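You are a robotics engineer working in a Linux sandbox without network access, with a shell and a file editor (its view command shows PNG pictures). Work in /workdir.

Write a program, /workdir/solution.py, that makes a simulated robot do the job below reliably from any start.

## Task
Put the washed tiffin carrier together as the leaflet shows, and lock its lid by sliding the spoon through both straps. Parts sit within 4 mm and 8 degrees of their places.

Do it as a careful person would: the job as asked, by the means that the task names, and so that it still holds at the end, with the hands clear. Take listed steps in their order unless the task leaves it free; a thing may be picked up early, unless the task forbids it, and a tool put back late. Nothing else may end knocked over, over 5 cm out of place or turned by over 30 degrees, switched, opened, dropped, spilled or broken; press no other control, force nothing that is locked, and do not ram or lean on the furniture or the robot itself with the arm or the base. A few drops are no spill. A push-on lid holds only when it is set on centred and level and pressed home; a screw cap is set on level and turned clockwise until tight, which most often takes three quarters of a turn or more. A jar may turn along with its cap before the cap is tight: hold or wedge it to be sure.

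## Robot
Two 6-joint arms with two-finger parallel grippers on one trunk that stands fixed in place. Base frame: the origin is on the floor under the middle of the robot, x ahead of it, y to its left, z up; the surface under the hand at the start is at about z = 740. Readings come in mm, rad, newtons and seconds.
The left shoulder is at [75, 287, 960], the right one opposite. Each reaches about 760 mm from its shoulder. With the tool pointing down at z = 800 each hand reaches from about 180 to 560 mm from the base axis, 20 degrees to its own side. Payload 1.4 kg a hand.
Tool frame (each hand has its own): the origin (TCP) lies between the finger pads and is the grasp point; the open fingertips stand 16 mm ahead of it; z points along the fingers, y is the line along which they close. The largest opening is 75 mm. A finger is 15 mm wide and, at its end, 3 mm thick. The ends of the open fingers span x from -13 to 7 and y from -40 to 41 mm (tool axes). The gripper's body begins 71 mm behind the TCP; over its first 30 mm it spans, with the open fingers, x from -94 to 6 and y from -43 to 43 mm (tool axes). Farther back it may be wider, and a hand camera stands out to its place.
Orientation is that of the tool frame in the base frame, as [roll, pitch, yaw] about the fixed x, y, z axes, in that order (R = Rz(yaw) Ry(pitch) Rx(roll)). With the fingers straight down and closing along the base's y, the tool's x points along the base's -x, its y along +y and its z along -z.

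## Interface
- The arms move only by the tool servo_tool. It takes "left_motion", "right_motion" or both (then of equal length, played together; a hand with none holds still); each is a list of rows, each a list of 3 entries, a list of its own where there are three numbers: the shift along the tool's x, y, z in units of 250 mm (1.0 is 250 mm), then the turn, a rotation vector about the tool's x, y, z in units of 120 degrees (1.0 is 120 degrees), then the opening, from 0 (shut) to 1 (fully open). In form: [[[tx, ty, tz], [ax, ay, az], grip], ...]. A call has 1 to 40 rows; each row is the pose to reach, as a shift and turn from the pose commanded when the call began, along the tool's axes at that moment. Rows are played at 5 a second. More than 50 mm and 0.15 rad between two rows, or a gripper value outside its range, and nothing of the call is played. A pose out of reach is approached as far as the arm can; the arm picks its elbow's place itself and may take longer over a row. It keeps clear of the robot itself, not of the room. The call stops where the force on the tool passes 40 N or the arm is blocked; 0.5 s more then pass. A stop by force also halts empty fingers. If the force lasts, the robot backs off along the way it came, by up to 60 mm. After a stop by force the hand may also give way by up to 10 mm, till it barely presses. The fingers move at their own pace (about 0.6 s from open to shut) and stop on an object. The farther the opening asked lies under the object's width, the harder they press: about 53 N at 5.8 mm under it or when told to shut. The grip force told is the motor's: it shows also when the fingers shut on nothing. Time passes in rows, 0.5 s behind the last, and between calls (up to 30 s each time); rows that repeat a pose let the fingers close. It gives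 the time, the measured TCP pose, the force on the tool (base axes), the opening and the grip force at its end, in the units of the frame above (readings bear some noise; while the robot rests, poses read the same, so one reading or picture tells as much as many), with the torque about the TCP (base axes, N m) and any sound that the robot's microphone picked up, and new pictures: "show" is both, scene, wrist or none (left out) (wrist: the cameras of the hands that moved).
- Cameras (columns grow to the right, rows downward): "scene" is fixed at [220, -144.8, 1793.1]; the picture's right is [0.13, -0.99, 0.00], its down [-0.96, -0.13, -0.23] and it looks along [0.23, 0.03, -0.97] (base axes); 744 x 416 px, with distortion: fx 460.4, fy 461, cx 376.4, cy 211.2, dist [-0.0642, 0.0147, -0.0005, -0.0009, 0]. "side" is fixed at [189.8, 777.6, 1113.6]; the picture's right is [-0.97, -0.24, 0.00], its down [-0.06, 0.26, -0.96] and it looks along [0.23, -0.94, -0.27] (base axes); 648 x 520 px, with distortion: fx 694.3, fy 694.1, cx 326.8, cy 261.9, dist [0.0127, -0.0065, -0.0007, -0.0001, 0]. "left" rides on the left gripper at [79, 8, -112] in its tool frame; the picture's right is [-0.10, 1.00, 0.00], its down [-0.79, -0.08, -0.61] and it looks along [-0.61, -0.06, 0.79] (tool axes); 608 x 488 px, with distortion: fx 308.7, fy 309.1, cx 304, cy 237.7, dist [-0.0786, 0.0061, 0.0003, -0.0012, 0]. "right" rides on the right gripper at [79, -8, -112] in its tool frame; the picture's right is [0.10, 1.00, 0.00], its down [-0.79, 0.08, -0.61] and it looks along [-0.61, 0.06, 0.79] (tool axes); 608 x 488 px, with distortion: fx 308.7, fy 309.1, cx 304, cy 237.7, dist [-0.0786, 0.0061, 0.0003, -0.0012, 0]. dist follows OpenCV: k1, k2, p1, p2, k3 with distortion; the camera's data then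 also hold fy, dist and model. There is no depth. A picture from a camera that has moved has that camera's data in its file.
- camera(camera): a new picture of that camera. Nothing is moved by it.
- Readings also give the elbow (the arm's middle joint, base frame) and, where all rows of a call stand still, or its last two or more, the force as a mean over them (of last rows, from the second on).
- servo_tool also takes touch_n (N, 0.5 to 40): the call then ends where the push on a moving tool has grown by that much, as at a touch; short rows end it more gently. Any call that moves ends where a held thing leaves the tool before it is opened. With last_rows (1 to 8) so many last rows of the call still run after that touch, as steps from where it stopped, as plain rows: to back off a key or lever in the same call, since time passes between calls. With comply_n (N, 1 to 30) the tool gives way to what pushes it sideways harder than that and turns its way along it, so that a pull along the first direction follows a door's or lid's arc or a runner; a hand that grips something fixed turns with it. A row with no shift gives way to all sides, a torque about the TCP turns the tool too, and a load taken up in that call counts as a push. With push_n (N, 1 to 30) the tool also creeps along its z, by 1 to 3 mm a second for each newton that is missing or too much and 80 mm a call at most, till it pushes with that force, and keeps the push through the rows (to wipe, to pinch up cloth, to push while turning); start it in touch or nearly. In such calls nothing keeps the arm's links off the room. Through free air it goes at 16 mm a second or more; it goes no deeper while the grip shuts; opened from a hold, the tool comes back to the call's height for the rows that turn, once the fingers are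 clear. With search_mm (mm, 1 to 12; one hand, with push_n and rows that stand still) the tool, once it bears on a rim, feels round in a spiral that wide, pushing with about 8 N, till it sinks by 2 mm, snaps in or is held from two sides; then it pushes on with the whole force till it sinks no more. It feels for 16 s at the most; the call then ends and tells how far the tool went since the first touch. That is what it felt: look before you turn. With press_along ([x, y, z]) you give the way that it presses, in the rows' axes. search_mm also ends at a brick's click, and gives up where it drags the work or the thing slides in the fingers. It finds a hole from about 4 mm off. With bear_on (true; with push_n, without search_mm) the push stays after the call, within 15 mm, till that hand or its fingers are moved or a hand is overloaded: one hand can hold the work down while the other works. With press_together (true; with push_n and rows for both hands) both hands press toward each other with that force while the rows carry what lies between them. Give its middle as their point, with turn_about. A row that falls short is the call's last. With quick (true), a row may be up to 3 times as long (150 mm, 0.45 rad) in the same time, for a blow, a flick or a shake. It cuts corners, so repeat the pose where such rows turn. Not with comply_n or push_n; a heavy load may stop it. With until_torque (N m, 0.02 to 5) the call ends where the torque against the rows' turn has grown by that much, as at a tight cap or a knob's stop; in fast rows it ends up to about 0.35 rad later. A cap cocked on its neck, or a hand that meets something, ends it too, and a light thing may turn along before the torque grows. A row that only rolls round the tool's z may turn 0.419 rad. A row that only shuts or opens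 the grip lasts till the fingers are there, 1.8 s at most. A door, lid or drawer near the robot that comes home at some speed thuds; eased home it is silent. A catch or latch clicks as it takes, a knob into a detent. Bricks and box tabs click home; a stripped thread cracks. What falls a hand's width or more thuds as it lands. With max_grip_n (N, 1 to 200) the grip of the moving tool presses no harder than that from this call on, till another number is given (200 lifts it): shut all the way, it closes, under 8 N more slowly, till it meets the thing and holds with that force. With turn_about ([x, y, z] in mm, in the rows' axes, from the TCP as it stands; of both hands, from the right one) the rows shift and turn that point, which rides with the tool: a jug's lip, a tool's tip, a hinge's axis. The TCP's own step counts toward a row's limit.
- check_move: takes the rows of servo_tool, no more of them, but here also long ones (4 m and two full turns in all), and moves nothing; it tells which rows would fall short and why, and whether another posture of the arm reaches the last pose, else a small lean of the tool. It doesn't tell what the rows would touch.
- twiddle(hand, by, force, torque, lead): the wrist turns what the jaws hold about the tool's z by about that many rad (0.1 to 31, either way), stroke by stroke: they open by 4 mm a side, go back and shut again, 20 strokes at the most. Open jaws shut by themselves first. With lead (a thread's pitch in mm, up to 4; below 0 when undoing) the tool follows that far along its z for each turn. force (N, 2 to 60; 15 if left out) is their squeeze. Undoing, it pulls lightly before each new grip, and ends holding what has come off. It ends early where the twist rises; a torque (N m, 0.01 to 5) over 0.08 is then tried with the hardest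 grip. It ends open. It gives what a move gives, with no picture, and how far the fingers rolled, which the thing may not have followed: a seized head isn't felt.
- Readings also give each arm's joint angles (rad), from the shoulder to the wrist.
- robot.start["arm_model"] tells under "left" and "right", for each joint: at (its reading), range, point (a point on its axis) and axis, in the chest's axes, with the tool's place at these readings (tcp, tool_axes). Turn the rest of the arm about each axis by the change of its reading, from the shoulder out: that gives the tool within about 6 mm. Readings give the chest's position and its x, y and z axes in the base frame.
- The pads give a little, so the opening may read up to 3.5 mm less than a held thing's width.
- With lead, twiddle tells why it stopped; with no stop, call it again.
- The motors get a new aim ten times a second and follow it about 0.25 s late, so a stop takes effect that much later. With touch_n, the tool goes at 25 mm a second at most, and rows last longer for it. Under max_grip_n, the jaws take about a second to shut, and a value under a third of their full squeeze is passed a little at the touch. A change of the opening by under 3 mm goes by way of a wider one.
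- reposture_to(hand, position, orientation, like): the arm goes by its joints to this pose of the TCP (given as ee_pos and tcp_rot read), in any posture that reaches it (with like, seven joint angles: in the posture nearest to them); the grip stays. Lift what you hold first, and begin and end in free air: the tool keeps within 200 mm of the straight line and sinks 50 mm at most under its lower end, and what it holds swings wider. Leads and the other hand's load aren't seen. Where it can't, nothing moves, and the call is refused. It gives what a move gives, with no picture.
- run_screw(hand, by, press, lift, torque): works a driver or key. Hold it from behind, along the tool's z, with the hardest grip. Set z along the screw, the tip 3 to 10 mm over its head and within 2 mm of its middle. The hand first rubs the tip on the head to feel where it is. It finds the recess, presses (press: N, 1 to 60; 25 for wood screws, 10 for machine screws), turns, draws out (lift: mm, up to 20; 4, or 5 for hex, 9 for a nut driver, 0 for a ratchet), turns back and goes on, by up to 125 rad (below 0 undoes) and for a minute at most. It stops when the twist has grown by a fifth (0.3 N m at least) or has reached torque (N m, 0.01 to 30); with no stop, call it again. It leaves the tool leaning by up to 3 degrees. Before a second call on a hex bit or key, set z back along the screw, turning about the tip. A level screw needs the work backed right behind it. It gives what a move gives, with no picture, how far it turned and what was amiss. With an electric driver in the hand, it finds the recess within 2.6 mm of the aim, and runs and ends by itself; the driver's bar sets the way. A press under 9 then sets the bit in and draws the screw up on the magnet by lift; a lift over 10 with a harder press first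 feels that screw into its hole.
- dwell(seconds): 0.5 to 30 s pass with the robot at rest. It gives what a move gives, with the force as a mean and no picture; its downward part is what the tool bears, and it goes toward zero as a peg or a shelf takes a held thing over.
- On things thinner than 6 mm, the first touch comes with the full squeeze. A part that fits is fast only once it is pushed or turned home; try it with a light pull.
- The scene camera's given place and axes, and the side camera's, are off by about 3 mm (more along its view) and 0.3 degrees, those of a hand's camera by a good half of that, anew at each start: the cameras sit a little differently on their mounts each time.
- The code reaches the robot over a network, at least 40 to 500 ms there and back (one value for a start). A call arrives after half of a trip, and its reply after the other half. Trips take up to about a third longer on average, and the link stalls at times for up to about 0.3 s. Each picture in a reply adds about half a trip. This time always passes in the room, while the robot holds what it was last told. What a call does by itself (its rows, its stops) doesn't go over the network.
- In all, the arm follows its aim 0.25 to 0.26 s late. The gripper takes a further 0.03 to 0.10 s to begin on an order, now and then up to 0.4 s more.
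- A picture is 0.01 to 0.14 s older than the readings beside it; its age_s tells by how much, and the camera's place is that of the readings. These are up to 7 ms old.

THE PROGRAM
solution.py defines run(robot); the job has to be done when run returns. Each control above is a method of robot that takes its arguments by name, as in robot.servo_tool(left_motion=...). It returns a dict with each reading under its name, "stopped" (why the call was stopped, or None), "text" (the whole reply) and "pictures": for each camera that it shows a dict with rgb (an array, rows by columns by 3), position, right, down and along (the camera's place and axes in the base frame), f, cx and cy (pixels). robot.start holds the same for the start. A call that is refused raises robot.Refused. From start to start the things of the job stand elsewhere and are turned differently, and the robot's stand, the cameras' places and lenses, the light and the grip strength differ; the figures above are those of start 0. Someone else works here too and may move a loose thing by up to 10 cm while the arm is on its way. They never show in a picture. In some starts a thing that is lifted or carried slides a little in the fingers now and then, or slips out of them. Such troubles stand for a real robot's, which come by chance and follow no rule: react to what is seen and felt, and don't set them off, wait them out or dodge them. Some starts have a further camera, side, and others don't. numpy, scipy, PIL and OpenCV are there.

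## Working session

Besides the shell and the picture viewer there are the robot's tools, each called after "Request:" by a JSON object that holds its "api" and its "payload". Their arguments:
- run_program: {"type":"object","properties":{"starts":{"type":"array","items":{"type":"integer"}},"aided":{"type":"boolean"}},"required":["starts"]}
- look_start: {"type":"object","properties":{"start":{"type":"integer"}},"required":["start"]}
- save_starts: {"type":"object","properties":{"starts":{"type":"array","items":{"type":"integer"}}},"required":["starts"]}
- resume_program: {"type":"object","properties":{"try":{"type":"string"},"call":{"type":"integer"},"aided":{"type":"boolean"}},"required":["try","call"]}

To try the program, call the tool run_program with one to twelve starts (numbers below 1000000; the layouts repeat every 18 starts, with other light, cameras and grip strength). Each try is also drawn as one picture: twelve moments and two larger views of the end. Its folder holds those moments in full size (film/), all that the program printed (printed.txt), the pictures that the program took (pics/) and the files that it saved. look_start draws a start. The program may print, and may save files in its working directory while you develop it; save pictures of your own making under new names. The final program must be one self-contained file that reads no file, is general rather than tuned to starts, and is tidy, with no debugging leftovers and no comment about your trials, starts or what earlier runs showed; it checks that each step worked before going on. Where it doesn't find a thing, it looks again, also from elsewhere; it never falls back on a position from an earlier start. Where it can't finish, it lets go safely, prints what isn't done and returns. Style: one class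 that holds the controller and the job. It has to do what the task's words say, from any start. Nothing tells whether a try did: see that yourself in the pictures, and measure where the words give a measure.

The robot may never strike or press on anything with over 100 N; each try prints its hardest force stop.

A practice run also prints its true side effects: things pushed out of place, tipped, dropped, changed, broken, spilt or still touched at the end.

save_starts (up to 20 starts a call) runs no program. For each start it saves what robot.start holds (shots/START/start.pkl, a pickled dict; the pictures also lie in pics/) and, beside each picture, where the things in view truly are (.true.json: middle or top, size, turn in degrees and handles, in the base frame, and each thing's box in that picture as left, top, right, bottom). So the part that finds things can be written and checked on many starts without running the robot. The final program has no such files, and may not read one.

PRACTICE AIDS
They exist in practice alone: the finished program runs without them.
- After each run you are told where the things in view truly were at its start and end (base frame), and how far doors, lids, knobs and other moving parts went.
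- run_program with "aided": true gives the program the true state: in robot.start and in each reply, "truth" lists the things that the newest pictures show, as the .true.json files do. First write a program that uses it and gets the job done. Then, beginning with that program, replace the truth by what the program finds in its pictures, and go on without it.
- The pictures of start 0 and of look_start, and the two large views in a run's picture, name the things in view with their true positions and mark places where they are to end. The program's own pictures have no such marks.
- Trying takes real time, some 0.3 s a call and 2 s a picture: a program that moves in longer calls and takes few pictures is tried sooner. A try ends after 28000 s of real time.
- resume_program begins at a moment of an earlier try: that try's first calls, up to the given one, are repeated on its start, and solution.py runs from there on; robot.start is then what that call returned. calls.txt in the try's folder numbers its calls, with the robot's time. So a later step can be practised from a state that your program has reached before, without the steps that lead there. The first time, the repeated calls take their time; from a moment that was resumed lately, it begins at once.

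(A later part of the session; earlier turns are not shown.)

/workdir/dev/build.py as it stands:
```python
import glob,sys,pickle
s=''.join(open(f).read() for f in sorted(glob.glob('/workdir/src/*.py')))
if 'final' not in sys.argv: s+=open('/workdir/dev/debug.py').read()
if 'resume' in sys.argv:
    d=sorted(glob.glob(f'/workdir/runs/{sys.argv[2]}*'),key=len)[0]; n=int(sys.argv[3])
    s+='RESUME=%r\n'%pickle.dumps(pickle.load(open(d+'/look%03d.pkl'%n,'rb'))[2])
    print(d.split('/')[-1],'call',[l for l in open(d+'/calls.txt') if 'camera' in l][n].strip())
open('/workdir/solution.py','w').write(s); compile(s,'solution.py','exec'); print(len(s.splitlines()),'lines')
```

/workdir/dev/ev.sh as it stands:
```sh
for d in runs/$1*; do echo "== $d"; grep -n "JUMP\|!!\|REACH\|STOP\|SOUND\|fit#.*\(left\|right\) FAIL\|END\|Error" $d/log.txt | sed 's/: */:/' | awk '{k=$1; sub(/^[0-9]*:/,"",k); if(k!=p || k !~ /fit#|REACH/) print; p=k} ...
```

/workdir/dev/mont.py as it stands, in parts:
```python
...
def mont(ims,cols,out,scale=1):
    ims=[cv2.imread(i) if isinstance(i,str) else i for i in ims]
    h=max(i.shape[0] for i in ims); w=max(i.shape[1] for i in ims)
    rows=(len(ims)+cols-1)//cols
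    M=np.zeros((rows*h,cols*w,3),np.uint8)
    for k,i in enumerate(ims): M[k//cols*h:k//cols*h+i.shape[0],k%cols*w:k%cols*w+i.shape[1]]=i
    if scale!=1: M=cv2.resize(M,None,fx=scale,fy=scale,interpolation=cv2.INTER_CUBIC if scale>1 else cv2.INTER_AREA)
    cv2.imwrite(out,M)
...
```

View /workdir/runs/035_start104/film.png

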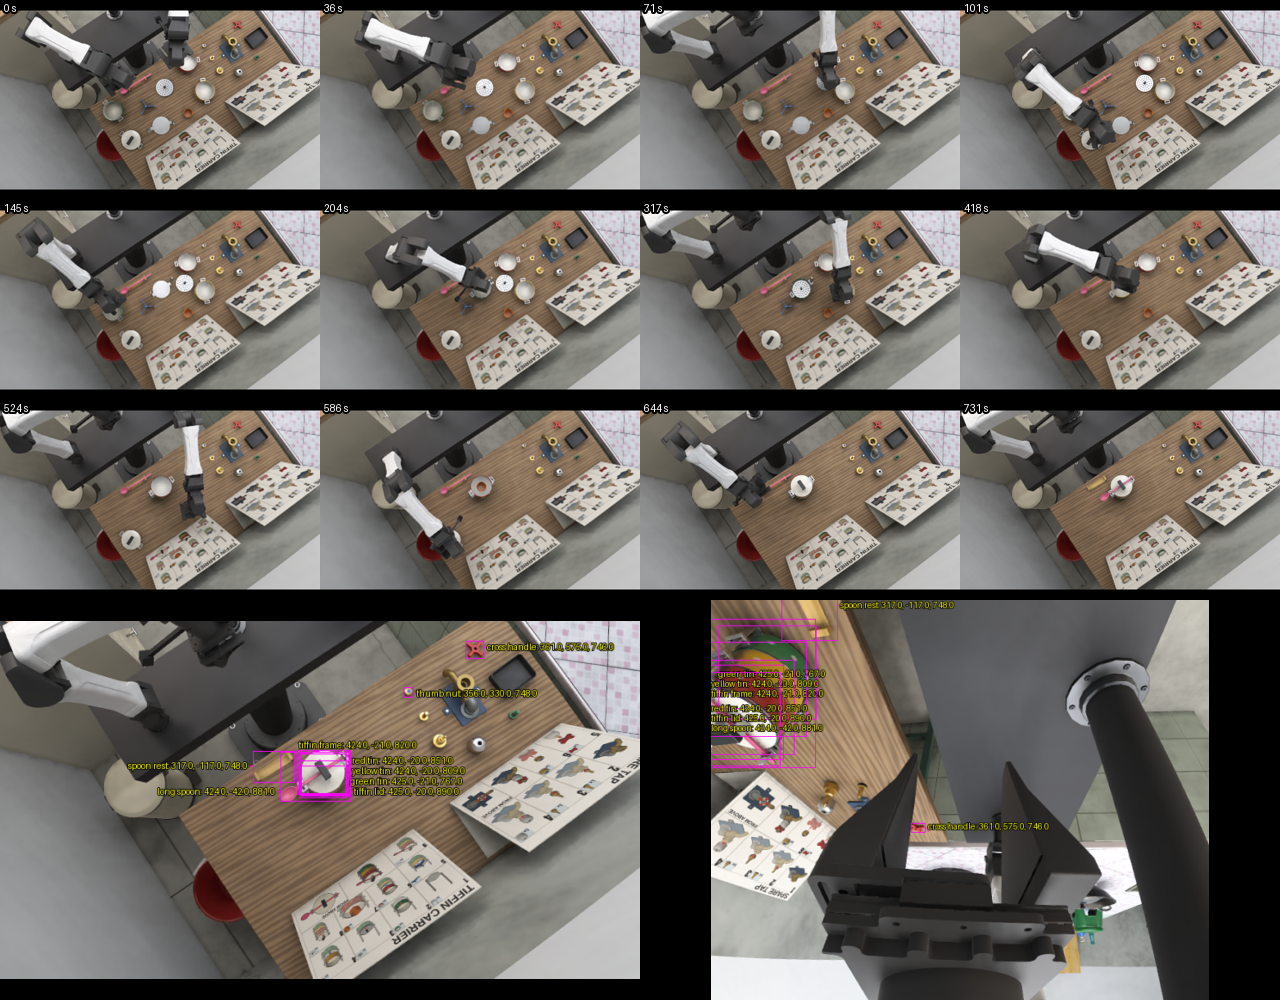

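```bash
cd /workdir; ls runs/035_start104 runs/035_start104/film; ls runs/035_start104/pics | tail -5; cat runs/035_start104/printed.txt
```

```text
runs/035_start104:
calls.txt
film
film.png
pics
printed.txt
solution.py

runs/035_start104/film:
00_0s.png
01_36s.png
02_71s.png
03_101s.png
04_145s.png
05_204s.png
06_317s.png
07_418s.png
08_524s.png
09_586s.png
10_644s.png
11_731s.png
403_left.png
408_left.json
408_left.png
410_right.json
410_right.png
```

```bash
cd /workdir && cat > dev/ends.py <<'E'
import sys,glob,cv2,numpy as np
sys.path.insert(0,'/workdir/dev'); from mont import mont
ims=[]
for d in sorted(glob.glob(f'/workdir/runs/{sys.argv[1]}*')):
    best=None
    for f in sorted(glob.glob(d+'/pics/*.png'))[-2:]:
        im=cv2.imread(f); b,g,r=im.astype(int).transpose(2,0,1)
        m=(r>1.5*g)&(b>1.2*g)&(r>70); ys,xs=np.nonzero(m)
        w=np.ptp(np.percentile(xs,[3,97])) if len(xs) else 0
        if best is None or w>best[0]: best=(w,im,int(np.median(ys)),int(np.percentile(xs,[3,97]).mean()))
    _,im,y,x=best; y=np.clip(y-75,0,488-130); x=np.clip(x-170,0,608-340)
    c=cv2.resize(im[y:y+130,x:x+340],None,fx=2,fy=2,interpolation=cv2.INTER_CUBIC)
    cv2.putText(c,d.split('start')[1],(5,25),0,0.8,(0,255,255),2); ims.append(c)
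mont(ims,2,'/workdir/v/ends.png')
E
python3 dev/ends.py 035
```

```text
(no output)
```

View /workdir/v/ends.png

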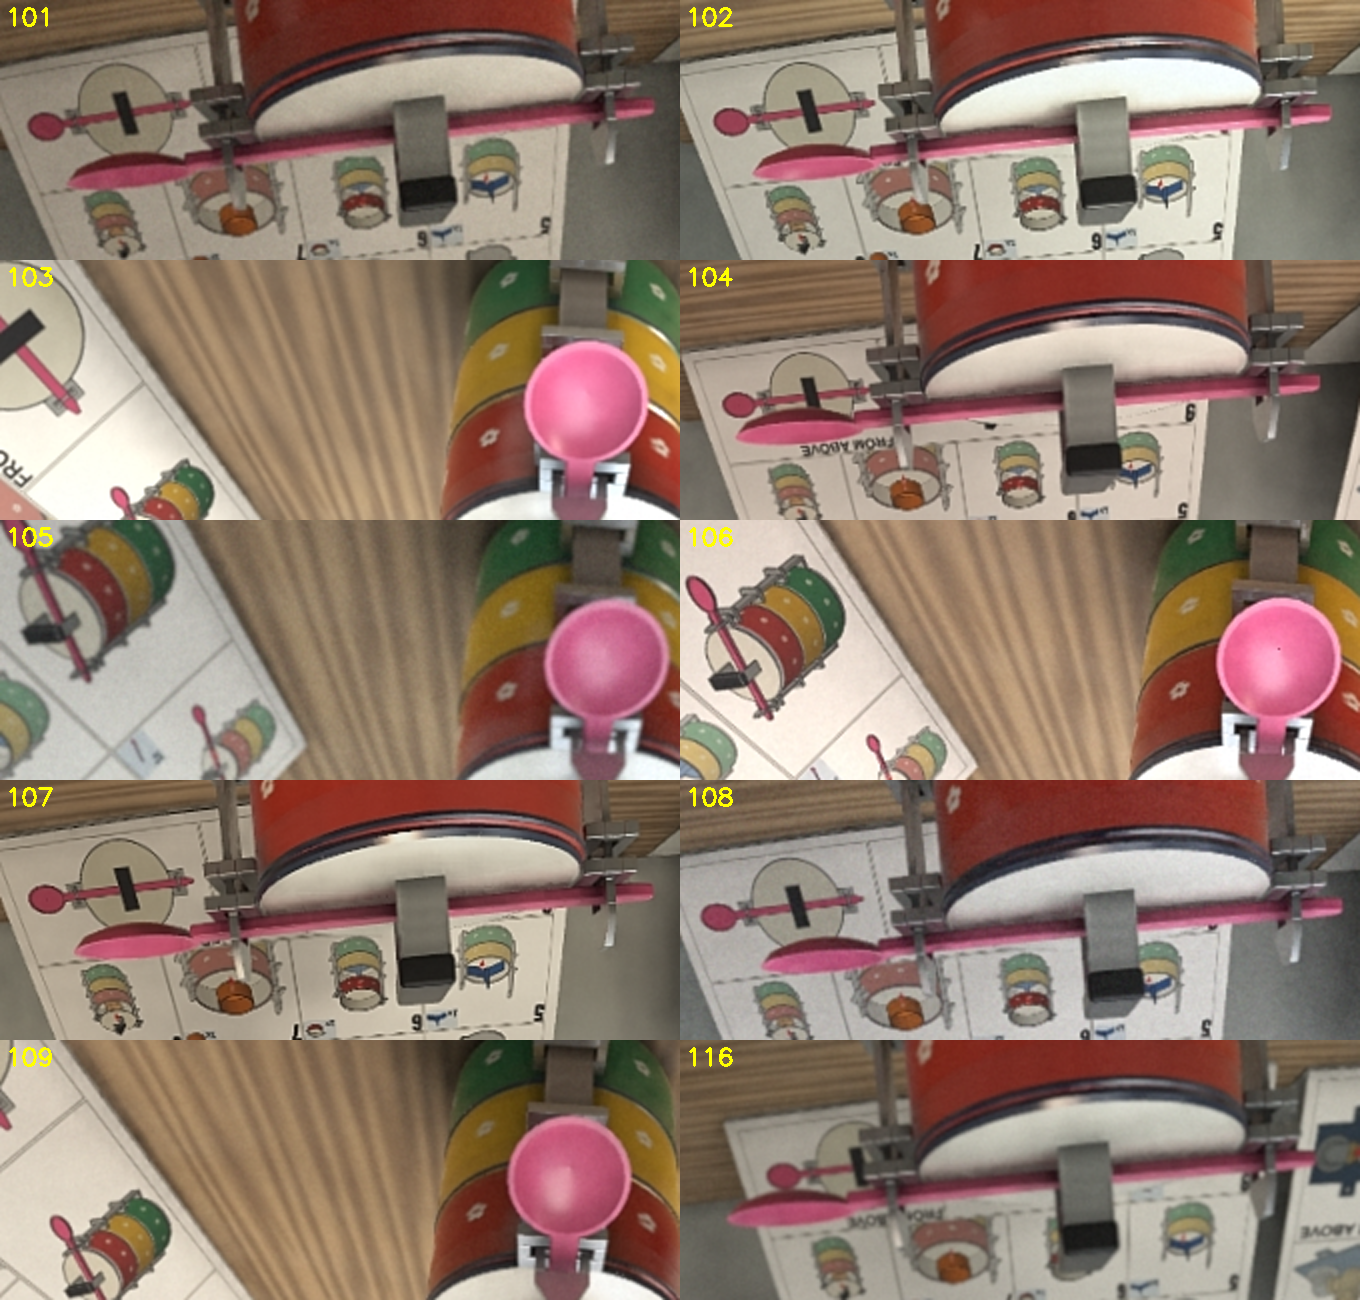

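```bash
cd /workdir && sed -i "s#sorted(glob.glob(d+'/pics/\*.png'))\[-2:\]#sorted(glob.glob(d+'/pics/*left.png'))[-1:]#" dev/ends.py && python3 dev/build.py
```

```text
1800 lines
```

Request:
{"api": "run_program", "payload": {"starts": [104,60,61,62,63,64,65,66,67,68,69,70], "aided": true}}

```text
start 104: the program ran to its end; ended at 798 s after 407 calls; force stops 0; side effects: none; picture: runs/036_start104/film.png
truly, at the start (base frame, mm): tiffin frame middle [593.0, -138.0, 820.0], turned 73.0 degrees; green tin middle [373.0, -311.0, 763.0], turned 9.0 degrees; yellow tin middle [572.0, 172.0, 763.0], turned -24.0 degrees; red tin middle [382.0, 185.0, 763.0], turned -113.0 degrees; rice rack middle [426.0, 0.0, 755.0], turned -104.0 degrees; divider middle [444.0, -148.0, 755.0], turned 179.0 degrees; sauce cup middle [620.0, 25.0, 754.0], turned -23.0 degrees; tiffin lid middle [564.0, -324.0, 762.0], turned 22.0 degrees; long spoon middle [316.0, -120.0, 757.0], turned -92.0 degrees; spoon rest middle [317.0, -117.0, 748.0], turned -92.0 degrees; thumb nut middle [356.0, 330.0, 748.0], turned -90.0 degrees; new washer middle [441.0, 325.0, 759.0], turned -90.0 degrees; knurled headgear middle [526.0, 315.0, 778.0], turned -90.0 degrees
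truly, at the end (base frame, mm): tiffin frame middle [424.0, -21.0, 820.0], turned 90.0 degrees; green tin middle [424.0, -21.0, 767.0], turned 90.0 degrees; yellow tin middle [424.0, -22.0, 809.0], turned -90.0 degrees; red tin middle [424.0, -22.0, 851.0], turned -90.0 degrees; rice rack middle [424.0, -21.0, 766.0], turned -153.0 degrees; divider middle [415.0, -17.0, 808.0], turned 150.0 degrees; sauce cup middle [424.0, -21.0, 849.0], turned -118.0 degrees; tiffin lid middle [424.0, -22.0, 890.0], turned 90.0 degrees; long spoon middle [426.0, -43.0, 881.0], turned -90.0 degrees; spoon rest middle [317.0, -117.0, 748.0], turned -92.0 degrees; cross handle middle [361.0, 575.0, 746.0], turned -75.0 degrees; thumb nut middle [356.0, 330.0, 748.0], turned -90.0 degrees

start 60: the program ran to its end; ended at 771 s after 369 calls; force stops 0; side effects: none; picture: runs/036_start60/film.png
truly, at the start (base frame, mm): tiffin frame middle [533.0, -137.0, 820.0], turned -95.0 degrees; green tin middle [328.0, -411.0, 763.0], turned -174.0 degrees; yellow tin middle [497.0, 85.0, 763.0], turned 87.0 degrees; red tin middle [327.0, 118.0, 763.0], turned -110.0 degrees; rice rack middle [387.0, -85.0, 755.0], turned -88.0 degrees; divider middle [394.0, -244.0, 755.0], turned -41.0 degrees; sauce cup middle [552.0, -268.0, 754.0], turned -43.0 degrees; tiffin lid middle [523.0, -388.0, 762.0], turned 7.0 degrees; long spoon middle [287.0, -148.0, 757.0], turned -93.0 degrees; spoon rest middle [287.0, -145.0, 748.0], turned -93.0 degrees; thumb nut middle [306.0, 280.0, 748.0], turned -90.0 degrees; new washer middle [391.0, 275.0, 759.0], turned -90.0 degrees; knurled headgear middle [476.0, 265.0, 778.0], turned -90.0 degrees; tiffin leaflet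 middle [735.0, -150.0, 873.0], turned -90.0 degrees
truly, at the end (base frame, mm): tiffin frame middle [413.0, -32.0, 820.0], turned -90.0 degrees; green tin middle [413.0, -32.0, 767.0], turned -91.0 degrees; yellow tin middle [414.0, -32.0, 809.0], turned 90.0 degrees; red tin middle [413.0, -32.0, 851.0], turned -90.0 degrees; rice rack middle [413.0, -31.0, 766.0], turned 176.0 degrees; divider middle [414.0, -44.0, 808.0], turned -91.0 degrees; sauce cup middle [414.0, -31.0, 849.0], turned -134.0 degrees; tiffin lid middle [412.0, -32.0, 890.0], turned 90.0 degrees; long spoon middle [413.0, -52.0, 881.0], turned -90.0 degrees; spoon rest middle [287.0, -145.0, 748.0], turned -93.0 degrees; cross handle middle [311.0, 525.0, 746.0], turned -75.0 degrees; thumb nut middle [306.0, 280.0, 748.0], turned -90.0 degrees; scrap tray middle [441.0, 565.0, 753.0], turned -88.0 degrees

start 61: the program ran to its end; ended at 934 s after 488 calls; force stops 0; side effects: none; picture: runs/036_start61/film.png
truly, at the start (base frame, mm): tiffin frame middle [542.0, -80.0, 820.0], turned -91.0 degrees; green tin middle [338.0, -406.0, 763.0], turned 143.0 degrees; yellow tin middle [500.0, 149.0, 763.0], turned -96.0 degrees; red tin middle [335.0, 141.0, 763.0], turned 122.0 degrees; rice rack middle [420.0, -128.0, 755.0], turned -90.0 degrees; divider middle [359.0, -249.0, 755.0], turned -91.0 degrees; sauce cup middle [509.0, -244.0, 754.0], turned -124.0 degrees; tiffin lid middle [539.0, -381.0, 762.0], turned -6.0 degrees; long spoon middle [269.0, -119.0, 757.0], turned -95.0 degrees; spoon rest middle [269.0, -116.0, 748.0], turned -95.0 degrees; thumb nut middle [306.0, 280.0, 748.0], turned -90.0 degrees; new washer middle [391.0, 275.0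, 759.0], turned -90.0 degrees; knurled headgear middle [476.0, 265.0, 778.0], turned -90.0 degrees; tiffin leaflet middle [735.0, -150.0, 873.0], turned -90.0 degrees
truly, at the end (base frame, mm): tiffin frame middle [421.0, 5.0, 820.0], turned -90.0 degrees; green tin middle [421.0, 5.0, 767.0], turned -90.0 degrees; yellow tin middle [423.0, 4.0, 809.0], turned -90.0 degrees; red tin middle [422.0, 6.0, 851.0], turned 90.0 degrees; rice rack middle [420.0, 5.0, 766.0], turned -89.0 degrees; divider middle [433.0, 10.0, 808.0], turned 30.0 degrees; sauce cup middle [421.0, 6.0, 849.0], turned -63.0 degrees; tiffin lid middle [422.0, 4.0, 890.0], turned 90.0 degrees; long spoon middle [422.0, -16.0, 881.0], turned -89.0 degrees; spoon rest middle [269.0, -116.0, 748.0], turned -95.0 degrees; cross handle middle [311.0, 525.0, 746.0], turned -75.0 degrees; thumb nut middle [306.0, 280.0, 748.0], turned -90.0 degrees; scrap tray middle [441.0, 565.0, 753.0], turned -88.0 degrees
Trying again: the right hand did not get there: stopped in row 10 (right hand): the held thing left the tool; the commanded pose is now the measured one.

start 62: the program ran to its end; ended at 782 s after 414 calls; force stops 0; side effects: none; picture: runs/036_start62/film.png
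truly, at the start (base frame, mm): tiffin frame middle [567.0, -133.0, 820.0], turned -84.0 degrees; green tin middle [359.0, -391.0, 763.0], turned -154.0 degrees; yellow tin middle [559.0, 84.0, 763.0], turned 76.0 degrees; red tin middle [391.0, 138.0, 763.0], turned 113.0 degrees; rice rack middle [421.0, -101.0, 755.0], turned -91.0 degrees; divider middle [417.0, -238.0, 755.0], turned -36.0 degrees; sauce cup middle [539.0, -304.0, 754.0], turned 130.0 degrees; tiffin lid middle [737.0, -349.0, 762.0], turned -8.0 degrees; long spoon middle [312.0, -132.0, 757.0], turned -92.0 degrees; spoon rest middle [312.0, -129.0, 748.0], turned -92.0 degrees; thumb nut middle [356.0, 280.0, 748.0], turned -90.0 degrees; new washer middle [441.0, 275.0, 759.0], turned -90.0 degrees; knurled headgear middle [526.0, 265.0, 778.0], turned -90.0 degrees
truly, at the end (base frame, mm): tiffin frame middle [425.0, -18.0, 820.0], turned -89.0 degrees; green tin middle [425.0, -19.0, 767.0], turned -90.0 degrees; yellow tin middle [424.0, -18.0, 809.0], turned 91.0 degrees; red tin middle [426.0, -18.0, 851.0], turned 91.0 degrees; rice rack middle [425.0, -19.0, 766.0], turned -159.0 degrees; divider middle [425.0, -30.0, 808.0], turned -89.0 degrees; sauce cup middle [426.0, -19.0, 849.0], turned -113.0 degrees; tiffin lid middle [426.0, -18.0, 890.0], turned 91.0 degrees; long spoon middle [426.0, -39.0, 881.0], turned -89.0 degrees; spoon rest middle [312.0, -129.0, 748.0], turned -92.0 degrees; cross handle middle [361.0, 525.0, 746.0], turned -75.0 degrees; thumb nut middle [356.0, 280.0, 748.0], turned -90.0 degrees

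start 63: the program ran to its end; ended at 758 s after 397 calls; force stops 0; side effects: none; picture: runs/036_start63/film.png
truly, at the start (base frame, mm): tiffin frame middle [625.0, -170.0, 820.0], turned 135.0 degrees; green tin middle [442.0, -325.0, 763.0], turned -56.0 degrees; yellow tin middle [581.0, 205.0, 763.0], turned -85.0 degrees; red tin middle [407.0, 175.0, 763.0], turned -123.0 degrees; rice rack middle [466.0, -29.0, 755.0], turned -89.0 degrees; divider middle [600.0, 50.0, 755.0], turned 75.0 degrees; sauce cup middle [451.0, -172.0, 754.0], turned -122.0 degrees; tiffin lid middle [626.0, -329.0, 762.0], turned 4.0 degrees; long spoon middle [370.0, -87.0, 757.0], turned -96.0 degrees; spoon rest middle [371.0, -84.0, 748.0], turned -96.0 degrees; thumb nut middle [406.0, 330.0, 748.0], turned -90.0 degrees; cross handle middle [411.0, 575.0, 746.0], turned -75.0 degrees; new washer middle [491.0, 325.0, 759.0], turned -90.0 degrees; knurled headgear middle [576.0, 315.0, 778.0], turned -90.0 degrees; scrap tray middle [541.0, 615.0, 753.0], turned -88.0 degrees; bell cover middle [646.0, 400.0, 760.0], turned -90.0 degrees
truly, at the end (base frame, mm): tiffin frame middle [470.0, -16.0, 820.0], turned 90.0 degrees; green tin middle [469.0, -16.0, 767.0], turned 91.0 degrees; yellow tin middle [470.0, -16.0, 809.0], turned -89.0 degrees; red tin middle [471.0, -17.0, 851.0], turned 90.0 degrees; rice rack middle [469.0, -15.0, 766.0], turned -173.0 degrees; divider middle [460.0, -9.0, 808.0], turned 152.0 degrees; sauce cup middle [470.0, -15.0, 849.0], turned 177.0 degrees; tiffin lid middle [470.0, -15.0, 890.0], turned 90.0 degrees; long spoon middle [470.0, -37.0, 881.0], turned -90.0 degrees; spoon rest middle [371.0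, -84.0, 748.0], turned -96.0 degrees; cross handle middle [411.0, 575.0, 746.0], turned -75.0 degrees; thumb nut middle [406.0, 330.0, 748.0], turned -90.0 degrees
Trying again: the frame has gone.

start 64: the program ran to its end; ended at 840 s after 397 calls; force stops 0; side effects: none; picture: runs/036_start64/film.png
truly, at the start (base frame, mm): tiffin frame middle [526.0, 59.0, 820.0], turned 168.0 degrees; green tin middle [298.0, -299.0, 763.0], turned -18.0 degrees; yellow tin middle [481.0, 264.0, 763.0], turned -179.0 degrees; red tin middle [296.0, 205.0, 763.0], turned -131.0 degrees; rice rack middle [373.0, 16.0, 755.0], turned -85.0 degrees; divider middle [374.0, -153.0, 755.0], turned -10.0 degrees; sauce cup middle [525.0, -128.0, 754.0], turned -118.0 degrees; tiffin lid middle [512.0, -319.0, 762.0], turned 163.0 degrees; long spoon middle [270.0, -48.0, 757.0], turned -91.0 degrees; spoon rest middle [271.0, -45.0, 748.0], turned -91.0 degrees; thumb nut middle [306.0, 380.0, 748.0], turned -90.0 degrees; new washer middle [391.0, 375.0, 759.0], turned -90.0 degrees; knurled headgear middle [476.0, 365.0, 778.0], turned -90.0 degrees; bell cover middle [546.0, 450.0, 760.0], turned -90.0 degrees
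truly, at the end (base frame, mm): tiffin frame middle [418.0, -15.0, 820.0], turned -90.0 degrees; green tin middle [418.0, -15.0, 767.0], turned 90.0 degrees; yellow tin middle [418.0, -16.0, 809.0], turned 90.0 degrees; red tin middle [418.0, -14.0, 851.0], turned 90.0 degrees; rice rack middle [419.0, -16.0, 766.0], turned -114.0 degrees; divider middle [429.0, -10.0, 808.0], turned 31.0 degrees; sauce cup middle [418.0, -14.0, 849.0], turned -163.0 degrees; tiffin lid middle [417.0, -14.0, 890.0], turned 90.0 degrees; long spoon middle [419.0, -37.0, 881.0], turned -89.0 degrees; spoon rest middle [271.0, -45.0, 748.0], turned -91.0 degrees; thumb nut middle [306.0, 380.0, 748.0], turned -90.0 degrees; cross handle middle [311.0, 625.0, 746.0], turned -75.0 degrees; new washer middle [391.0, 375.0, 759.0], turned -90.0 degrees

start 65: the program ran to its end; ended at 718 s after 383 calls; force stops 0; side effects: none; picture: runs/036_start65/film.png
truly, at the start (base frame, mm): tiffin frame middle [533.0, 20.0, 820.0], turned 153.0 degrees; green tin middle [335.0, -244.0, 763.0], turned -3.0 degrees; yellow tin middle [519.0, 207.0, 763.0], turned -6.0 degrees; red tin middle [321.0, 196.0, 763.0], turned -65.0 degrees; rice rack middle [369.0, 28.0, 755.0], turned -89.0 degrees; divider middle [379.0, -92.0, 755.0], turned 171.0 degrees; sauce cup middle [576.0, -173.0, 754.0], turned 62.0 degrees; tiffin lid middle [536.0, -300.0, 762.0], turned 1.0 degrees; long spoon middle [269.0, -46.0, 757.0], turned -90.0 degrees; spoon rest middle [269.0, -43.0, 748.0], turned -90.0 degrees; thumb nut middle [306.0, 380.0, 748.0], turned -90.0 degrees; new washer middle [391.0, 375.0, 759.0], turned -90.0 degrees; knurled headgear middle [476.0, 365.0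, 778.0], turned -90.0 degrees
truly, at the end (base frame, mm): tiffin frame middle [423.0, 24.0, 820.0], turned 90.0 degrees; green tin middle [422.0, 23.0, 767.0], turned 90.0 degrees; yellow tin middle [424.0, 24.0, 809.0], turned -90.0 degrees; red tin middle [422.0, 24.0, 851.0], turned -90.0 degrees; rice rack middle [423.0, 23.0, 766.0], turned -171.0 degrees; divider middle [424.0, 13.0, 808.0], turned -89.0 degrees; sauce cup middle [423.0, 23.0, 849.0], turned 62.0 degrees; tiffin lid middle [424.0, 23.0, 890.0], turned 90.0 degrees; long spoon middle [423.0, 3.0, 881.0], turned -90.0 degrees; spoon rest middle [269.0, -43.0, 748.0], turned -90.0 degrees; thumb nut middle [306.0, 380.0, 748.0], turned -90.0 degrees; cross handle middle [311.0, 625.0, 746.0], turned -75.0 degrees; new washer middle [391.0, 375.0, 759.0], turned -90.0 degrees

start 66: the program ran to its end; ended at 812 s after 387 calls; force stops 0; side effects: none; picture: runs/036_start66/film.png
truly, at the start (base frame, mm): tiffin frame middle [521.0, -59.0, 820.0], turned -106.0 degrees; green tin middle [330.0, -340.0, 763.0], turned -33.0 degrees; yellow tin middle [503.0, 173.0, 763.0], turned 90.0 degrees; red tin middle [331.0, 177.0, 763.0], turned -72.0 degrees; rice rack middle [384.0, 7.0, 755.0], turned -89.0 degrees; divider middle [378.0, -165.0, 755.0], turned 80.0 degrees; sauce cup middle [527.0, -182.0, 754.0], turned 157.0 degrees; tiffin lid middle [531.0, -305.0, 762.0], turned -8.0 degrees; long spoon middle [288.0, -37.0, 757.0], turned -88.0 degrees; spoon rest middle [288.0, -34.0, 748.0], turned -88.0 degrees; thumb nut middle [306.0, 330.0, 748.0], turned -90.0 degrees; new washer middle [391.0, 325.0, 759.0], turned -90.0 degrees; knurled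 headgear middle [476.0, 315.0, 778.0], turned -90.0 degrees; bell cover middle [546.0, 400.0, 760.0], turned -90.0 degrees
truly, at the end (base frame, mm): tiffin frame middle [423.0, -20.0, 820.0], turned -94.0 degrees; green tin middle [422.0, -21.0, 767.0], turned 86.0 degrees; yellow tin middle [423.0, -21.0, 809.0], turned 86.0 degrees; red tin middle [423.0, -21.0, 851.0], turned -95.0 degrees; rice rack middle [423.0, -20.0, 766.0], turned 172.0 degrees; divider middle [434.0, -13.0, 808.0], turned 26.0 degrees; sauce cup middle [423.0, -21.0, 849.0], turned 63.0 degrees; tiffin lid middle [422.0, -21.0, 890.0], turned -94.0 degrees; long spoon middle [421.0, -42.0, 881.0], turned -94.0 degrees; spoon rest middle [288.0, -34.0, 748.0], turned -88.0 degrees; cross handle middle [311.0, 575.0, 746.0], turned -75.0 degrees; thumb nut middle [306.0, 330.0, 748.0], turned -90.0 degrees; new washer middle [391.0, 325.0, 759.0], turned -90.0 degrees; scrap tray middle [441.0, 615.0, 753.0], turned -88.0 degrees

start 67: the program ran to its end; ended at 865 s after 442 calls; force stops 0; side effects: none; picture: runs/036_start67/film.png
truly, at the start (base frame, mm): tiffin frame middle [596.0, 137.0, 820.0], turned 165.0 degrees; green tin middle [395.0, -188.0, 763.0], turned -11.0 degrees; yellow tin middle [570.0, 301.0, 763.0], turned 175.0 degrees; red tin middle [406.0, 343.0, 763.0], turned -97.0 degrees; rice rack middle [447.0, 91.0, 755.0], turned -81.0 degrees; divider middle [439.0, -47.0, 755.0], turned -24.0 degrees; sauce cup middle [545.0, -23.0, 754.0], turned 100.0 degrees; tiffin lid middle [593.0, -193.0, 762.0], turned 9.0 degrees; long spoon middle [314.0, 72.0, 757.0], turned -88.0 degrees; spoon rest middle [314.0, 75.0, 748.0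], turned -88.0 degrees; thumb nut middle [356.0, 480.0, 748.0], turned -90.0 degrees; new washer middle [441.0, 475.0, 759.0], turned -90.0 degrees; knurled headgear middle [526.0, 465.0, 778.0], turned -90.0 degrees
truly, at the end (base frame, mm): tiffin frame middle [456.0, -38.0, 820.0], turned 90.0 degrees; green tin middle [455.0, -38.0, 767.0], turned 90.0 degrees; yellow tin middle [456.0, -39.0, 809.0], turned 90.0 degrees; red tin middle [456.0, -37.0, 851.0], turned 90.0 degrees; rice rack middle [454.0, -38.0, 766.0], turned -102.0 degrees; divider middle [457.0, -51.0, 808.0], turned -90.0 degrees; sauce cup middle [456.0, -37.0, 849.0], turned 55.0 degrees; tiffin lid middle [456.0, -39.0, 890.0], turned 90.0 degrees; long spoon middle [456.0, -59.0, 881.0], turned -90.0 degrees; thumb nut middle [356.0, 480.0, 748.0], turned -90.0 degrees; spoon rest middle [314.0, 75.0, 748.0], turned -88.0 degrees; new washer middle [441.0, 475.0, 759.0], turned -90.0 degrees; cross handle middle [361.0, 725.0, 746.0], turned -75.0 degrees

start 68: the program ran to its end; ended at 917 s after 441 calls; force stops 0; side effects: none; picture: runs/036_start68/film.png
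truly, at the start (base frame, mm): tiffin frame middle [593.0, -138.0, 820.0], turned 73.0 degrees; green tin middle [373.0, -311.0, 763.0], turned 9.0 degrees; yellow tin middle [572.0, 172.0, 763.0], turned -24.0 degrees; red tin middle [382.0, 185.0, 763.0], turned -113.0 degrees; rice rack middle [426.0, 0.0, 755.0], turned -104.0 degrees; divider middle [444.0, -148.0, 755.0], turned 179.0 degrees; sauce cup middle [620.0, 25.0, 754.0], turned -23.0 degrees; tiffin lid middle [564.0, -324.0, 762.0], turned 22.0 degrees; long spoon middle [316.0, -120.0, 757.0], turned -92.0 degrees; spoon rest middle [317.0, -117.0, 748.0], turned -92.0 degrees; thumb nut middle [356.0, 330.0, 748.0], turned -90.0 degrees; new washer middle [441.0, 325.0, 759.0], turned -90.0 degrees; knurled headgear middle [526.0, 315.0, 778.0], turned -90.0 degrees
truly, at the end (base frame, mm): tiffin frame middle [419.0, -4.0, 820.0], turned 91.0 degrees; green tin middle [419.0, -4.0, 767.0], turned 91.0 degrees; yellow tin middle [418.0, -3.0, 809.0], turned -89.0 degrees; red tin middle [419.0, -4.0, 851.0], turned -89.0 degrees; rice rack middle [418.0, -4.0, 766.0], turned -76.0 degrees; divider middle [409.0, 2.0, 808.0], turned 151.0 degrees; sauce cup middle [419.0, -6.0, 849.0], turned -24.0 degrees; tiffin lid middle [419.0, -2.0, 890.0], turned 91.0 degrees; long spoon middle [420.0, -25.0, 881.0], turned -89.0 degrees; spoon rest middle [317.0, -117.0, 748.0], turned -92.0 degrees; cross handle middle [361.0, 575.0, 746.0], turned -75.0 degrees; thumb nut middle [356.0, 330.0, 748.0], turned -90.0 degrees

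start 69: the program ran to its end; ended at 837 s after 409 calls; force stops 0; side effects: none; picture: runs/036_start69/film.png
truly, at the start (base frame, mm): tiffin frame middle [538.0, -106.0, 820.0], turned -97.0 degrees; green tin middle [340.0, -338.0, 763.0], turned -7.0 degrees; yellow tin middle [520.0, 81.0, 763.0], turned 2.0 degrees; red tin middle [342.0, 183.0, 763.0], turned -58.0 degrees; rice rack middle [368.0, -57.0, 755.0], turned -90.0 degrees; divider middle [413.0, -190.0, 755.0], turned -21.0 degrees; sauce cup middle [520.0, -223.0, 754.0], turned -96.0 degrees; tiffin lid middle [514.0, -326.0, 762.0], turned 2.0 degrees; long spoon middle [284.0, -101.0, 757.0], turned -90.0 degrees; spoon rest middle [284.0, -98.0, 748.0], turned -90.0 degrees; thumb nut middle [306.0, 330.0, 748.0], turned -90.0 degrees; new washer middle [391.0, 325.0, 759.0], turned -90.0 degrees; knurled headgear middle [476.0, 315.0, 778.0], turned -90.0 degrees
truly, at the end (base frame, mm): tiffin frame middle [426.0, -17.0, 820.0], turned -89.0 degrees; green tin middle [425.0, -18.0, 767.0], turned 91.0 degrees; yellow tin middle [425.0, -17.0, 809.0], turned -89.0 degrees; red tin middle [426.0, -17.0, 851.0], turned -89.0 degrees; rice rack middle [425.0, -17.0, 766.0], turned 179.0 degrees; divider middle [426.0, -29.0, 808.0], turned -89.0 degrees; sauce cup middle [426.0, -17.0, 849.0], turned 166.0 degrees; tiffin lid middle [426.0, -19.0, 890.0], turned -89.0 degrees; long spoon middle [426.0, -38.0, 881.0], turned -89.0 degrees; spoon rest middle [284.0, -98.0, 748.0], turned -90.0 degrees; cross handle middle [311.0, 575.0, 746.0], turned -75.0 degrees; thumb nut middle [306.0, 330.0, 748.0], turned -90.0 degrees; new washer middle [391.0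, 325.0, 759.0], turned -90.0 degrees; scrap tray middle [441.0, 615.0, 753.0], turned -88.0 degrees

start 70: the program ran to its end; ended at 771 s after 367 calls; force stops 0; side effects: none; picture: runs/036_start70/film.png
truly, at the start (base frame, mm): tiffin frame middle [539.0, -25.0, 820.0], turned -155.0 degrees; green tin middle [315.0, -289.0, 763.0], turned 2.0 degrees; yellow tin middle [516.0, 203.0, 763.0], turned 171.0 degrees; red tin middle [324.0, 177.0, 763.0], turned 29.0 degrees; rice rack middle [378.0, 17.0, 755.0], turned -81.0 degrees; divider middle [362.0, -152.0, 755.0], turned 171.0 degrees; sauce cup middle [468.0, -169.0, 754.0], turned -104.0 degrees; tiffin lid middle [524.0, -286.0, 762.0], turned 7.0 degrees; long spoon middle [275.0, -47.0, 757.0], turned -88.0 degrees; spoon rest middle [275.0, -44.0, 748.0], turned -88.0 degrees; thumb nut middle [306.0, 380.0, 748.0], turned -90.0 degrees; new washer middle [391.0, 375.0, 759.0], turned -90.0 degrees; knurled headgear middle [476.0, 365.0, 778.0], turned -90.0 degrees
truly, at the end (base frame, mm): tiffin frame middle [424.0, -18.0, 820.0], turned -90.0 degrees; green tin middle [424.0, -19.0, 767.0], turned 90.0 degrees; yellow tin middle [425.0, -19.0, 809.0], turned 90.0 degrees; red tin middle [425.0, -19.0, 851.0], turned -90.0 degrees; rice rack middle [423.0, -19.0, 766.0], turned -177.0 degrees; divider middle [425.0, -32.0, 808.0], turned -89.0 degrees; sauce cup middle [425.0, -18.0, 849.0], turned 166.0 degrees; tiffin lid middle [425.0, -18.0, 890.0], turned -90.0 degrees; long spoon middle [423.0, -39.0, 881.0], turned -90.0 degrees; spoon rest middle [275.0, -44.0, 748.0], turned -88.0 degrees; thumb nut middle [306.0, 380.0, 748.0], turned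 -90.0 degrees; cross handle middle [311.0, 625.0, 746.0], turned -75.0 degrees; new washer middle [391.0, 375.0, 759.0], turned -90.0 degrees
```

```bash
cd /workdir && bash dev/ev.sh 036 120 | grep -v "END t" ; for d in runs/036*; do echo $d $(grep -c "> pick cup" $d/log.txt) $(grep "> inspect" $d/log.txt| awk '{print $3}') $(grep "plan cup" $d/log.txt | tail -1); done; grep "cup" runs/036_start104/log.txt | grep -v "fit#" | cut -c1-170
```

```text
== runs/036_start104
== runs/036_start60
== runs/036_start61
142:STOP at [395.5 -197.8 898.3][-0.7 -0.1 -91.3]
143:!! the right hand did not get there: stopped in row 10 (right hand): the held thing left the tool; the commanded pos
== runs/036_start62
19:JUMP rack [421.0, -101.0, 755.0] -91.0 -> [434.0, -28.0, 755.0] -89.0 0
20:fit#3 right FAIL rac?64/10/0
== runs/036_start63
43:JUMP frame [625.0, -170.0, 820.0] 135.0 -> [603.0, -102.0, 820.0] 135.0 0
44:fit#12 right FAIL fra?103/20/22
47:!! the frame has gone
193:fit#57 left FAIL 
== runs/036_start64
117:JUMP yellow [481.0, 264.0, 763.0] -179.0 -> [491.0, 212.0, 763.0] 179.0 0
118:fit#35 left FAIL yel?117/15/13
== runs/036_start65
== runs/036_start66
== runs/036_start67
205:fit#63 right FAIL 
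== runs/036_start68
19:JUMP rack [426.0, 0.0, 755.0] -104.0 -> [475.0, 71.0, 755.0] -105.0 0
20:fit#3 left FAIL rac?65/9/0
321:JUMP frame [418.0, -14.0, 820.0] 90.0 -> [419.0, -4.0, 820.0] 91.0 0
322:JUMP green [418.0, -14.0, 767.0] 90.0 -> [419.0, -4.0, 767.0] 91.0 0
323:JUMP yellow [417.0, -14.0, 809.0] -90.0 -> [418.0, -3.0, 809.0] -89.0 0
324:JUMP red [419.0, -14.0, 851.0] -90.0 -> [419.0, -4.0, 851.0] -89.0 0
325:JUMP rack [418.0, -14.0, 766.0] -76.0 -> [418.0, -4.0, 766.0] -75.0 0
326:JUMP divider [408.0, -8.0, 808.0] 150.0 -> [409.0, 2.0, 808.0] 151.0 0
327:JUMP cup [418.0, -16.0, 849.0] -25.0 -> [419.0, -6.0, 849.0] -24.0 0
328:JUMP lid [418.0, -15.0, 890.0] 90.0 -> [419.0, -2.0, 890.0] 91.0 0
== runs/036_start69
== runs/036_start70
runs/036_start104 2 cup plan cup 1.0 right [6 2 25] tilt 16 [424 -20 835] 0.1s
runs/036_start60 1 plan cup 0.9 right [0 -6 26] tilt 16 [415 -29 835] 0.1s
runs/036_start61 1 divider plan cup 1.3 right [-3 7 25] tilt 16 [426 4 835] 0.1s
runs/036_start62 1 plan cup 0.9 right [-5 5 25] tilt 16 [425 -17 835] 0.1s
runs/036_start63 1 divider plan cup 0.8 right [2 -5 26] tilt 24 [465 -19 835] 0.1s
runs/036_start64 1 plan cup 0.6 right [-4 -4 27] tilt 16 [423 -18 835] 0.1s
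runs/036_start65 1 plan cup 0.9 right [-3 -3 25] tilt 24 [424 24 835] 0.1s
runs/036_start66 1 plan cup 0.8 right [0 -7 25] tilt 16 [425 -19 835] 0.1s
runs/036_start67 2 divider plan cup 0.9 right [-1 -5 25] tilt 24 [458 -44 835] 0.1s
runs/036_start68 2 cup plan cup 0.6 left [-5 1 27] tilt 24 [424 -18 835] 0.1s
runs/036_start69 1 plan cup 0.7 right [-2 -6 27] tilt 16 [422 -22 835] 0.1s
runs/036_start70 1 plan cup 1.0 right [1 -7 27] tilt 16 [425 -19 835] 0.1s
 > find frame,green,rack,yellow,divider,red,cup,lid,spoon c0 t0
  > search scene  frame,green,rack,yellow,divider,red,cup,lid,spoon c4 t11
> install cup c247 t500
 > pick cup  c247 t500
  plan cup 4.8 left [-3 2 26] tilt 40 [425 -20 835] 0.9s
     cup hold [-1.4 -0.2 25.7] lean 1.1 tilt 1
 plan cup 2.4 left [-1 -0 26] tilt 41 [424 -20 835] 0.1s
 > lower left cup c262 t527
     cup hold [0.0 -1.1 25.4] lean 0.7 rel [1.3 4.5 87.8][0.3 -0.7 0.6] frame [424.3 -19.7 740.1] TRUE [4.0 4.0 87.5] yaw 1 tilt 1
    cup rel [3.5 -0.5 0.6][0.0 -0.1 -0.9] frame [424.1 -19.6 740.0] TRUE [4.0 -1.0 0.5] yaw 0 tilt 0
> install cup c278 t557
 > inspect cup c278 t557
     cup rel [3.7 -0.7 1.3][0.4 -0.5 -0.9] frame [423.9 -19.9 740.0] TRUE [4.0 -1.0 0.5] yaw 0 tilt 0
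     cup rel [4.1 -0.3 0.6][0.4 -0.4 -1.0] frame [423.9 -20.1 740.0] TRUE [4.0 -1.0 0.5] yaw 0 tilt 0
 > pick cup  c285 t574
  plan cup 1.4 right [6 2 26] tilt 16 [424 -20 835] 0.7s
     cup rel [4.3 -0.2 0.3][0.3 -0.5 -1.2] frame [424.2 -20.0 740.0] TRUE [4.0 -1.0 0.5] yaw 0 tilt 0
     cup rel [4.3 -0.3 0.3][0.1 -0.3 1.9] frame [424.1 -20.1 740.0] TRUE [4.0 -1.0 0.5] yaw 0 tilt 0
     cup hold [6.1 2.4 25.1] lean 0.8 rel [5.2 -1.2 73.4][0.2 -0.9 2.3] frame [424.1 -20.1 740.0] TRUE [5.0 -2.0 73.5] yaw 0 tilt 1
 plan cup 1.0 right [6 2 25] tilt 16 [424 -20 835] 0.1s
 > lower right cup c298 t597
     cup hold [5.9 -2.6 25.2] lean 0.9 rel [3.3 1.8 82.3][-0.6 0.6 -0.3] frame [424.0 -20.0 740.0] TRUE [4.0 2.0 82.5] yaw -2 tilt 1
    cup rel [-0.4 -0.6 0.4][0.1 -0.3 -0.2] frame [423.6 -19.7 740.0] TRUE [-0.0 -1.0 0.5] yaw 2 tilt 0
END t 798.4 cpu 50 pics 107 ['green', 'rack', 'yellow', 'divider', 'red', 'cup', 'lid', 'spoon']
```

```bash
cd /workdir && for s in 104 67 68; do echo == $s; grep -m1 -A13 "> lower [a-z]* cup" runs/036_start$s/log.txt | cut -c1-150; done; sed -n 305,320p runs/036_start68/log.txt | cut -c1-170;  sed -n 329,345p runs/036_start68/log.txt | cut -c1-170
```

```text
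== 104
 > lower left cup c262 t527
  fit#66 left OK fra:42/80/85 cup:49/86/0
     cup hold [0.0 -1.1 25.4] lean 0.7 rel [1.3 4.5 87.8][0.3 -0.7 0.6] frame [424.3 -19.7 740.1] TRUE [4.0 4.0 87.5] yaw 1 tilt 1
  settle [0.0 -0.9 -1.6][-0.2 0.1 -0.2]
  settle [-0.2 -0.3 -0.7][-0.1 0.1 0.0]
  fit#67 left OK fra:78/80/79 cup:49/83/0 spo:48/83/84
  settle [-0.4 0.0 0.3][0.0 0.1 -0.0]
  settle [-0.2 -0.3 -0.2][-0.1 0.1 -0.0]
  fit#68 left OK fra:121/79/80 cup:23/73/0 spo:71/77/78
  settle [0.4 -0.4 0.3][-0.1 -0.0 -0.2]
 grip left 63 -> 63.2 0.1
 fit#69 left OK cup:75/85/0
    cup rel [3.5 -0.5 0.6][0.0 -0.1 -0.9] frame [424.1 -19.6 740.0] TRUE [4.0 -1.0 0.5] yaw 0 tilt 0
> install cup c278 t557
== 67
 > lower right cup c329 t661
  fit#79 right OK fra:80/80/80 cup:58/73/0
     cup hold [2.8 -3.6 24.3] lean 0.5 rel [-1.2 0.2 89.8][0.3 -0.4 0.1] frame [457.9 -44.1 740.0] TRUE [-1.0 1.0 89.5] yaw -1 tilt 0
  settle [-1.0 0.3 1.2][0.2 -0.1 0.1]
  settle [-0.5 0.1 1.8][0.5 0.0 0.1]
  fit#80 right OK fra:101/78/81 cup:58/75/0 lid:32/86/85 spo:34/67/74
  settle [-1.3 -0.2 2.8][0.4 0.1 0.0] x3 [-0.5 -0.0 1.2][0.4 -0.4 -0.3]
  settle [-0.6 -0.7 0.5][-0.1 -0.0 0.1]
  fit#81 right OK fra:131/78/82 cup:47/70/0 lid:19/88/87 spo:47/72/72
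  settle [0.5 -0.2 -0.3][-0.1 -0.0 0.1]
 grip right 63 -> 63.2 0.1
 fit#82 right OK cup:89/79/0
    cup rel [-0.8 -0.9 0.4][0.0 -0.1 1.1] frame [458.5 -44.2 740.0] TRUE [-1.0 0.0 0.5] yaw -0 tilt 0
> install lid c348 t698
== 68
 > lower left cup c264 t553
  fit#67 left OK fra:51/74/83 cup:50/86/0
     cup hold [-1.2 0.2 26.5] lean 0.2 rel [-0.9 2.2 84.5][0.1 -0.1 0.1] frame [424.3 -17.4 739.9] TRUE [1.0 3.0 84.5] yaw 0 tilt 0
  settle [-1.3 0.2 -2.0][-0.3 0.2 -0.1]
  settle [-0.3 0.0 -1.3][-0.2 -0.0 0.1]
  fit#68 left OK fra:83/74/75 cup:50/84/0 lid:15/77/72 spo:41/84/86
  settle [-0.2 -0.9 -0.5][0.0 0.3 -0.1] x1 [0.1 -0.7 -0.3][0.4 0.4 -0.4]
  settle [-0.1 0.5 0.0][0.1 0.0 -0.1]
  fit#69 left OK fra:124/74/77 cup:23/72/0 spo:59/74/74
  settle [0.7 -0.5 1.1][0.0 -0.1 -0.2]
 grip left 63 -> 63.1 0.0
 fit#70 left OK cup:70/82/0
    cup rel [3.5 -0.6 0.7][0.0 -0.0 -0.9] frame [424.2 -16.7 739.9] TRUE [4.0 -0.0 0.5] yaw -1 tilt 0
> install cup c281 t586
  grip right 0 -> 31.3 59.6
  fit#92 right OK spo:51/79/75
     spoon hold [106.1 -1.6 7.6] lean 0.4 rel [83.7 -98.2 -85.8][0.3 0.2 -1.7] frame [424.4 -17.6 740.0] TRUE [84.0 -97.6 -86.5] yaw -1 tilt 0
 plan spoon 0.0 right [106 -2 8] tilt 30 [424 -18 880] 0.0s
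 > slide right spoon c372 t781
  fit#93 right OK spo:50/70/68
     spoon hold [105.0 -1.7 7.1] lean 0.4 rel [169.9 2.6 21.0][0.2 -0.3 0.5] frame [424.6 -17.0 740.0] TRUE [168.0 3.0 20.5] yaw 0 tilt 1
  fit#94 left OK fra:145/76/77 spo:39/77/73
     spoon hold [106.5 -1.5 7.3] lean 1.8 rel [167.7 2.4 20.2][1.7 -0.6 0.3] frame [424.3 -17.8 740.0] TRUE [168.0 3.0 20.5] yaw 0 tilt 1
  settle [0.6 -0.8 -0.2][-0.1 0.1 -0.0]
  fit#95 right OK spo:66/74/71
     spoon hold [105.6 -1.7 7.4] lean 0.9 rel [162.2 0.4 2.0][-0.8 0.5 -0.1] frame [423.3 -15.6 740.0] TRUE [161.0 -0.0 1.5] yaw 0 tilt 2
  fit#96 left OK fra:143/77/79 spo:54/73/69
     spoon hold [105.7 -1.6 7.5] lean 0.3 rel [160.4 0.4 1.4][0.1 0.2 0.2] frame [423.8 -17.6 740.1] TRUE [161.0 -0.0 1.5] yaw 0 tilt 2
  settle [0.7 -1.9 -3.5][-0.5 0.1 0.1] x8 [0.2 0.1 -0.4][-0.3 0.6 -0.2]
  settle [13.2 0.1 -0.4][-0.3 0.6 -0.2] x1 [2.1 1.0 -0.5][-0.9 0.5 -0.4]
  fit#97 right OK spo:65/76/74
     spoon hold [105.4 -1.7 7.3] lean 1.6 rel [151.1 -2.3 -0.2][-1.6 0.3 -1.3] frame [423.9 -8.0 740.1] TRUE [152.0 -3.3 -0.5] yaw -2 tilt 2
  fit#98 left OK fra:137/76/77 spo:56/72/69
     spoon hold [105.4 -1.6 7.2] lean 0.9 rel [152.2 -2.3 -0.6][-0.9 -0.1 -1.3] frame [424.2 -6.8 740.1] TRUE [152.0 -3.3 -0.5] yaw -2 tilt 2
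  settle [-1.4 2.3 5.3][0.4 0.7 -0.1] x1 [-0.1 1.3 0.9][0.2 -0.4 0.0]
  fit#99 right OK spo:65/74/71
     spoon hold [104.8 -1.6 7.0] lean 0.5 rel [159.2 0.4 4.2][-0.5 -0.1 -0.6] frame [423.8 -6.6 740.1] TRUE [158.0 -0.1 3.5] yaw 0 tilt 1
  fit#100 left OK fra:137/76/78 spo:55/74/72
     spoon hold [105.7 -1.6 7.2] lean 0.6 rel [158.2 1.1 3.6][0.4 -0.4 -0.3] frame [424.2 -6.6 740.1] TRUE [158.0 -0.1 3.5] yaw 0 tilt 1
  settle [-2.9 0.9 3.8][0.1 0.5 -0.1] x6 [0.1 -0.2 0.0][0.0 -0.5 -0.0]
  settle [13.1 -0.2 0.0][0.0 -0.5 -0.0] x1 [-1.6 1.2 2.0][-0.0 -0.1 -0.0]
  fit#101 right OK spo:57/69/65
     spoon hold [105.6 -1.5 7.3] lean 0.7 rel [138.2 0.5 5.3][-0.6 0.5 -0.4] frame [424.6 -5.5 740.1] TRUE [136.0 0.3 3.5] yaw 0 tilt 2
  fit#102 left OK fra:133/76/76 spo:52/73/66
     spoon hold [106.2 -1.4 7.0] lean 0.5 rel [136.9 0.6 3.8][0.1 -0.5 -0.3] frame [424.4 -6.3 740.1] TRUE [136.0 0.3 3.5] yaw 0 tilt 2
  settle [0.5 -0.1 1.6][0.4 -0.1 -0.0] x1 [1.5 0.6 0.2][0.5 -0.4 -0.2]
  fit#103 right OK spo:43/66/66
```

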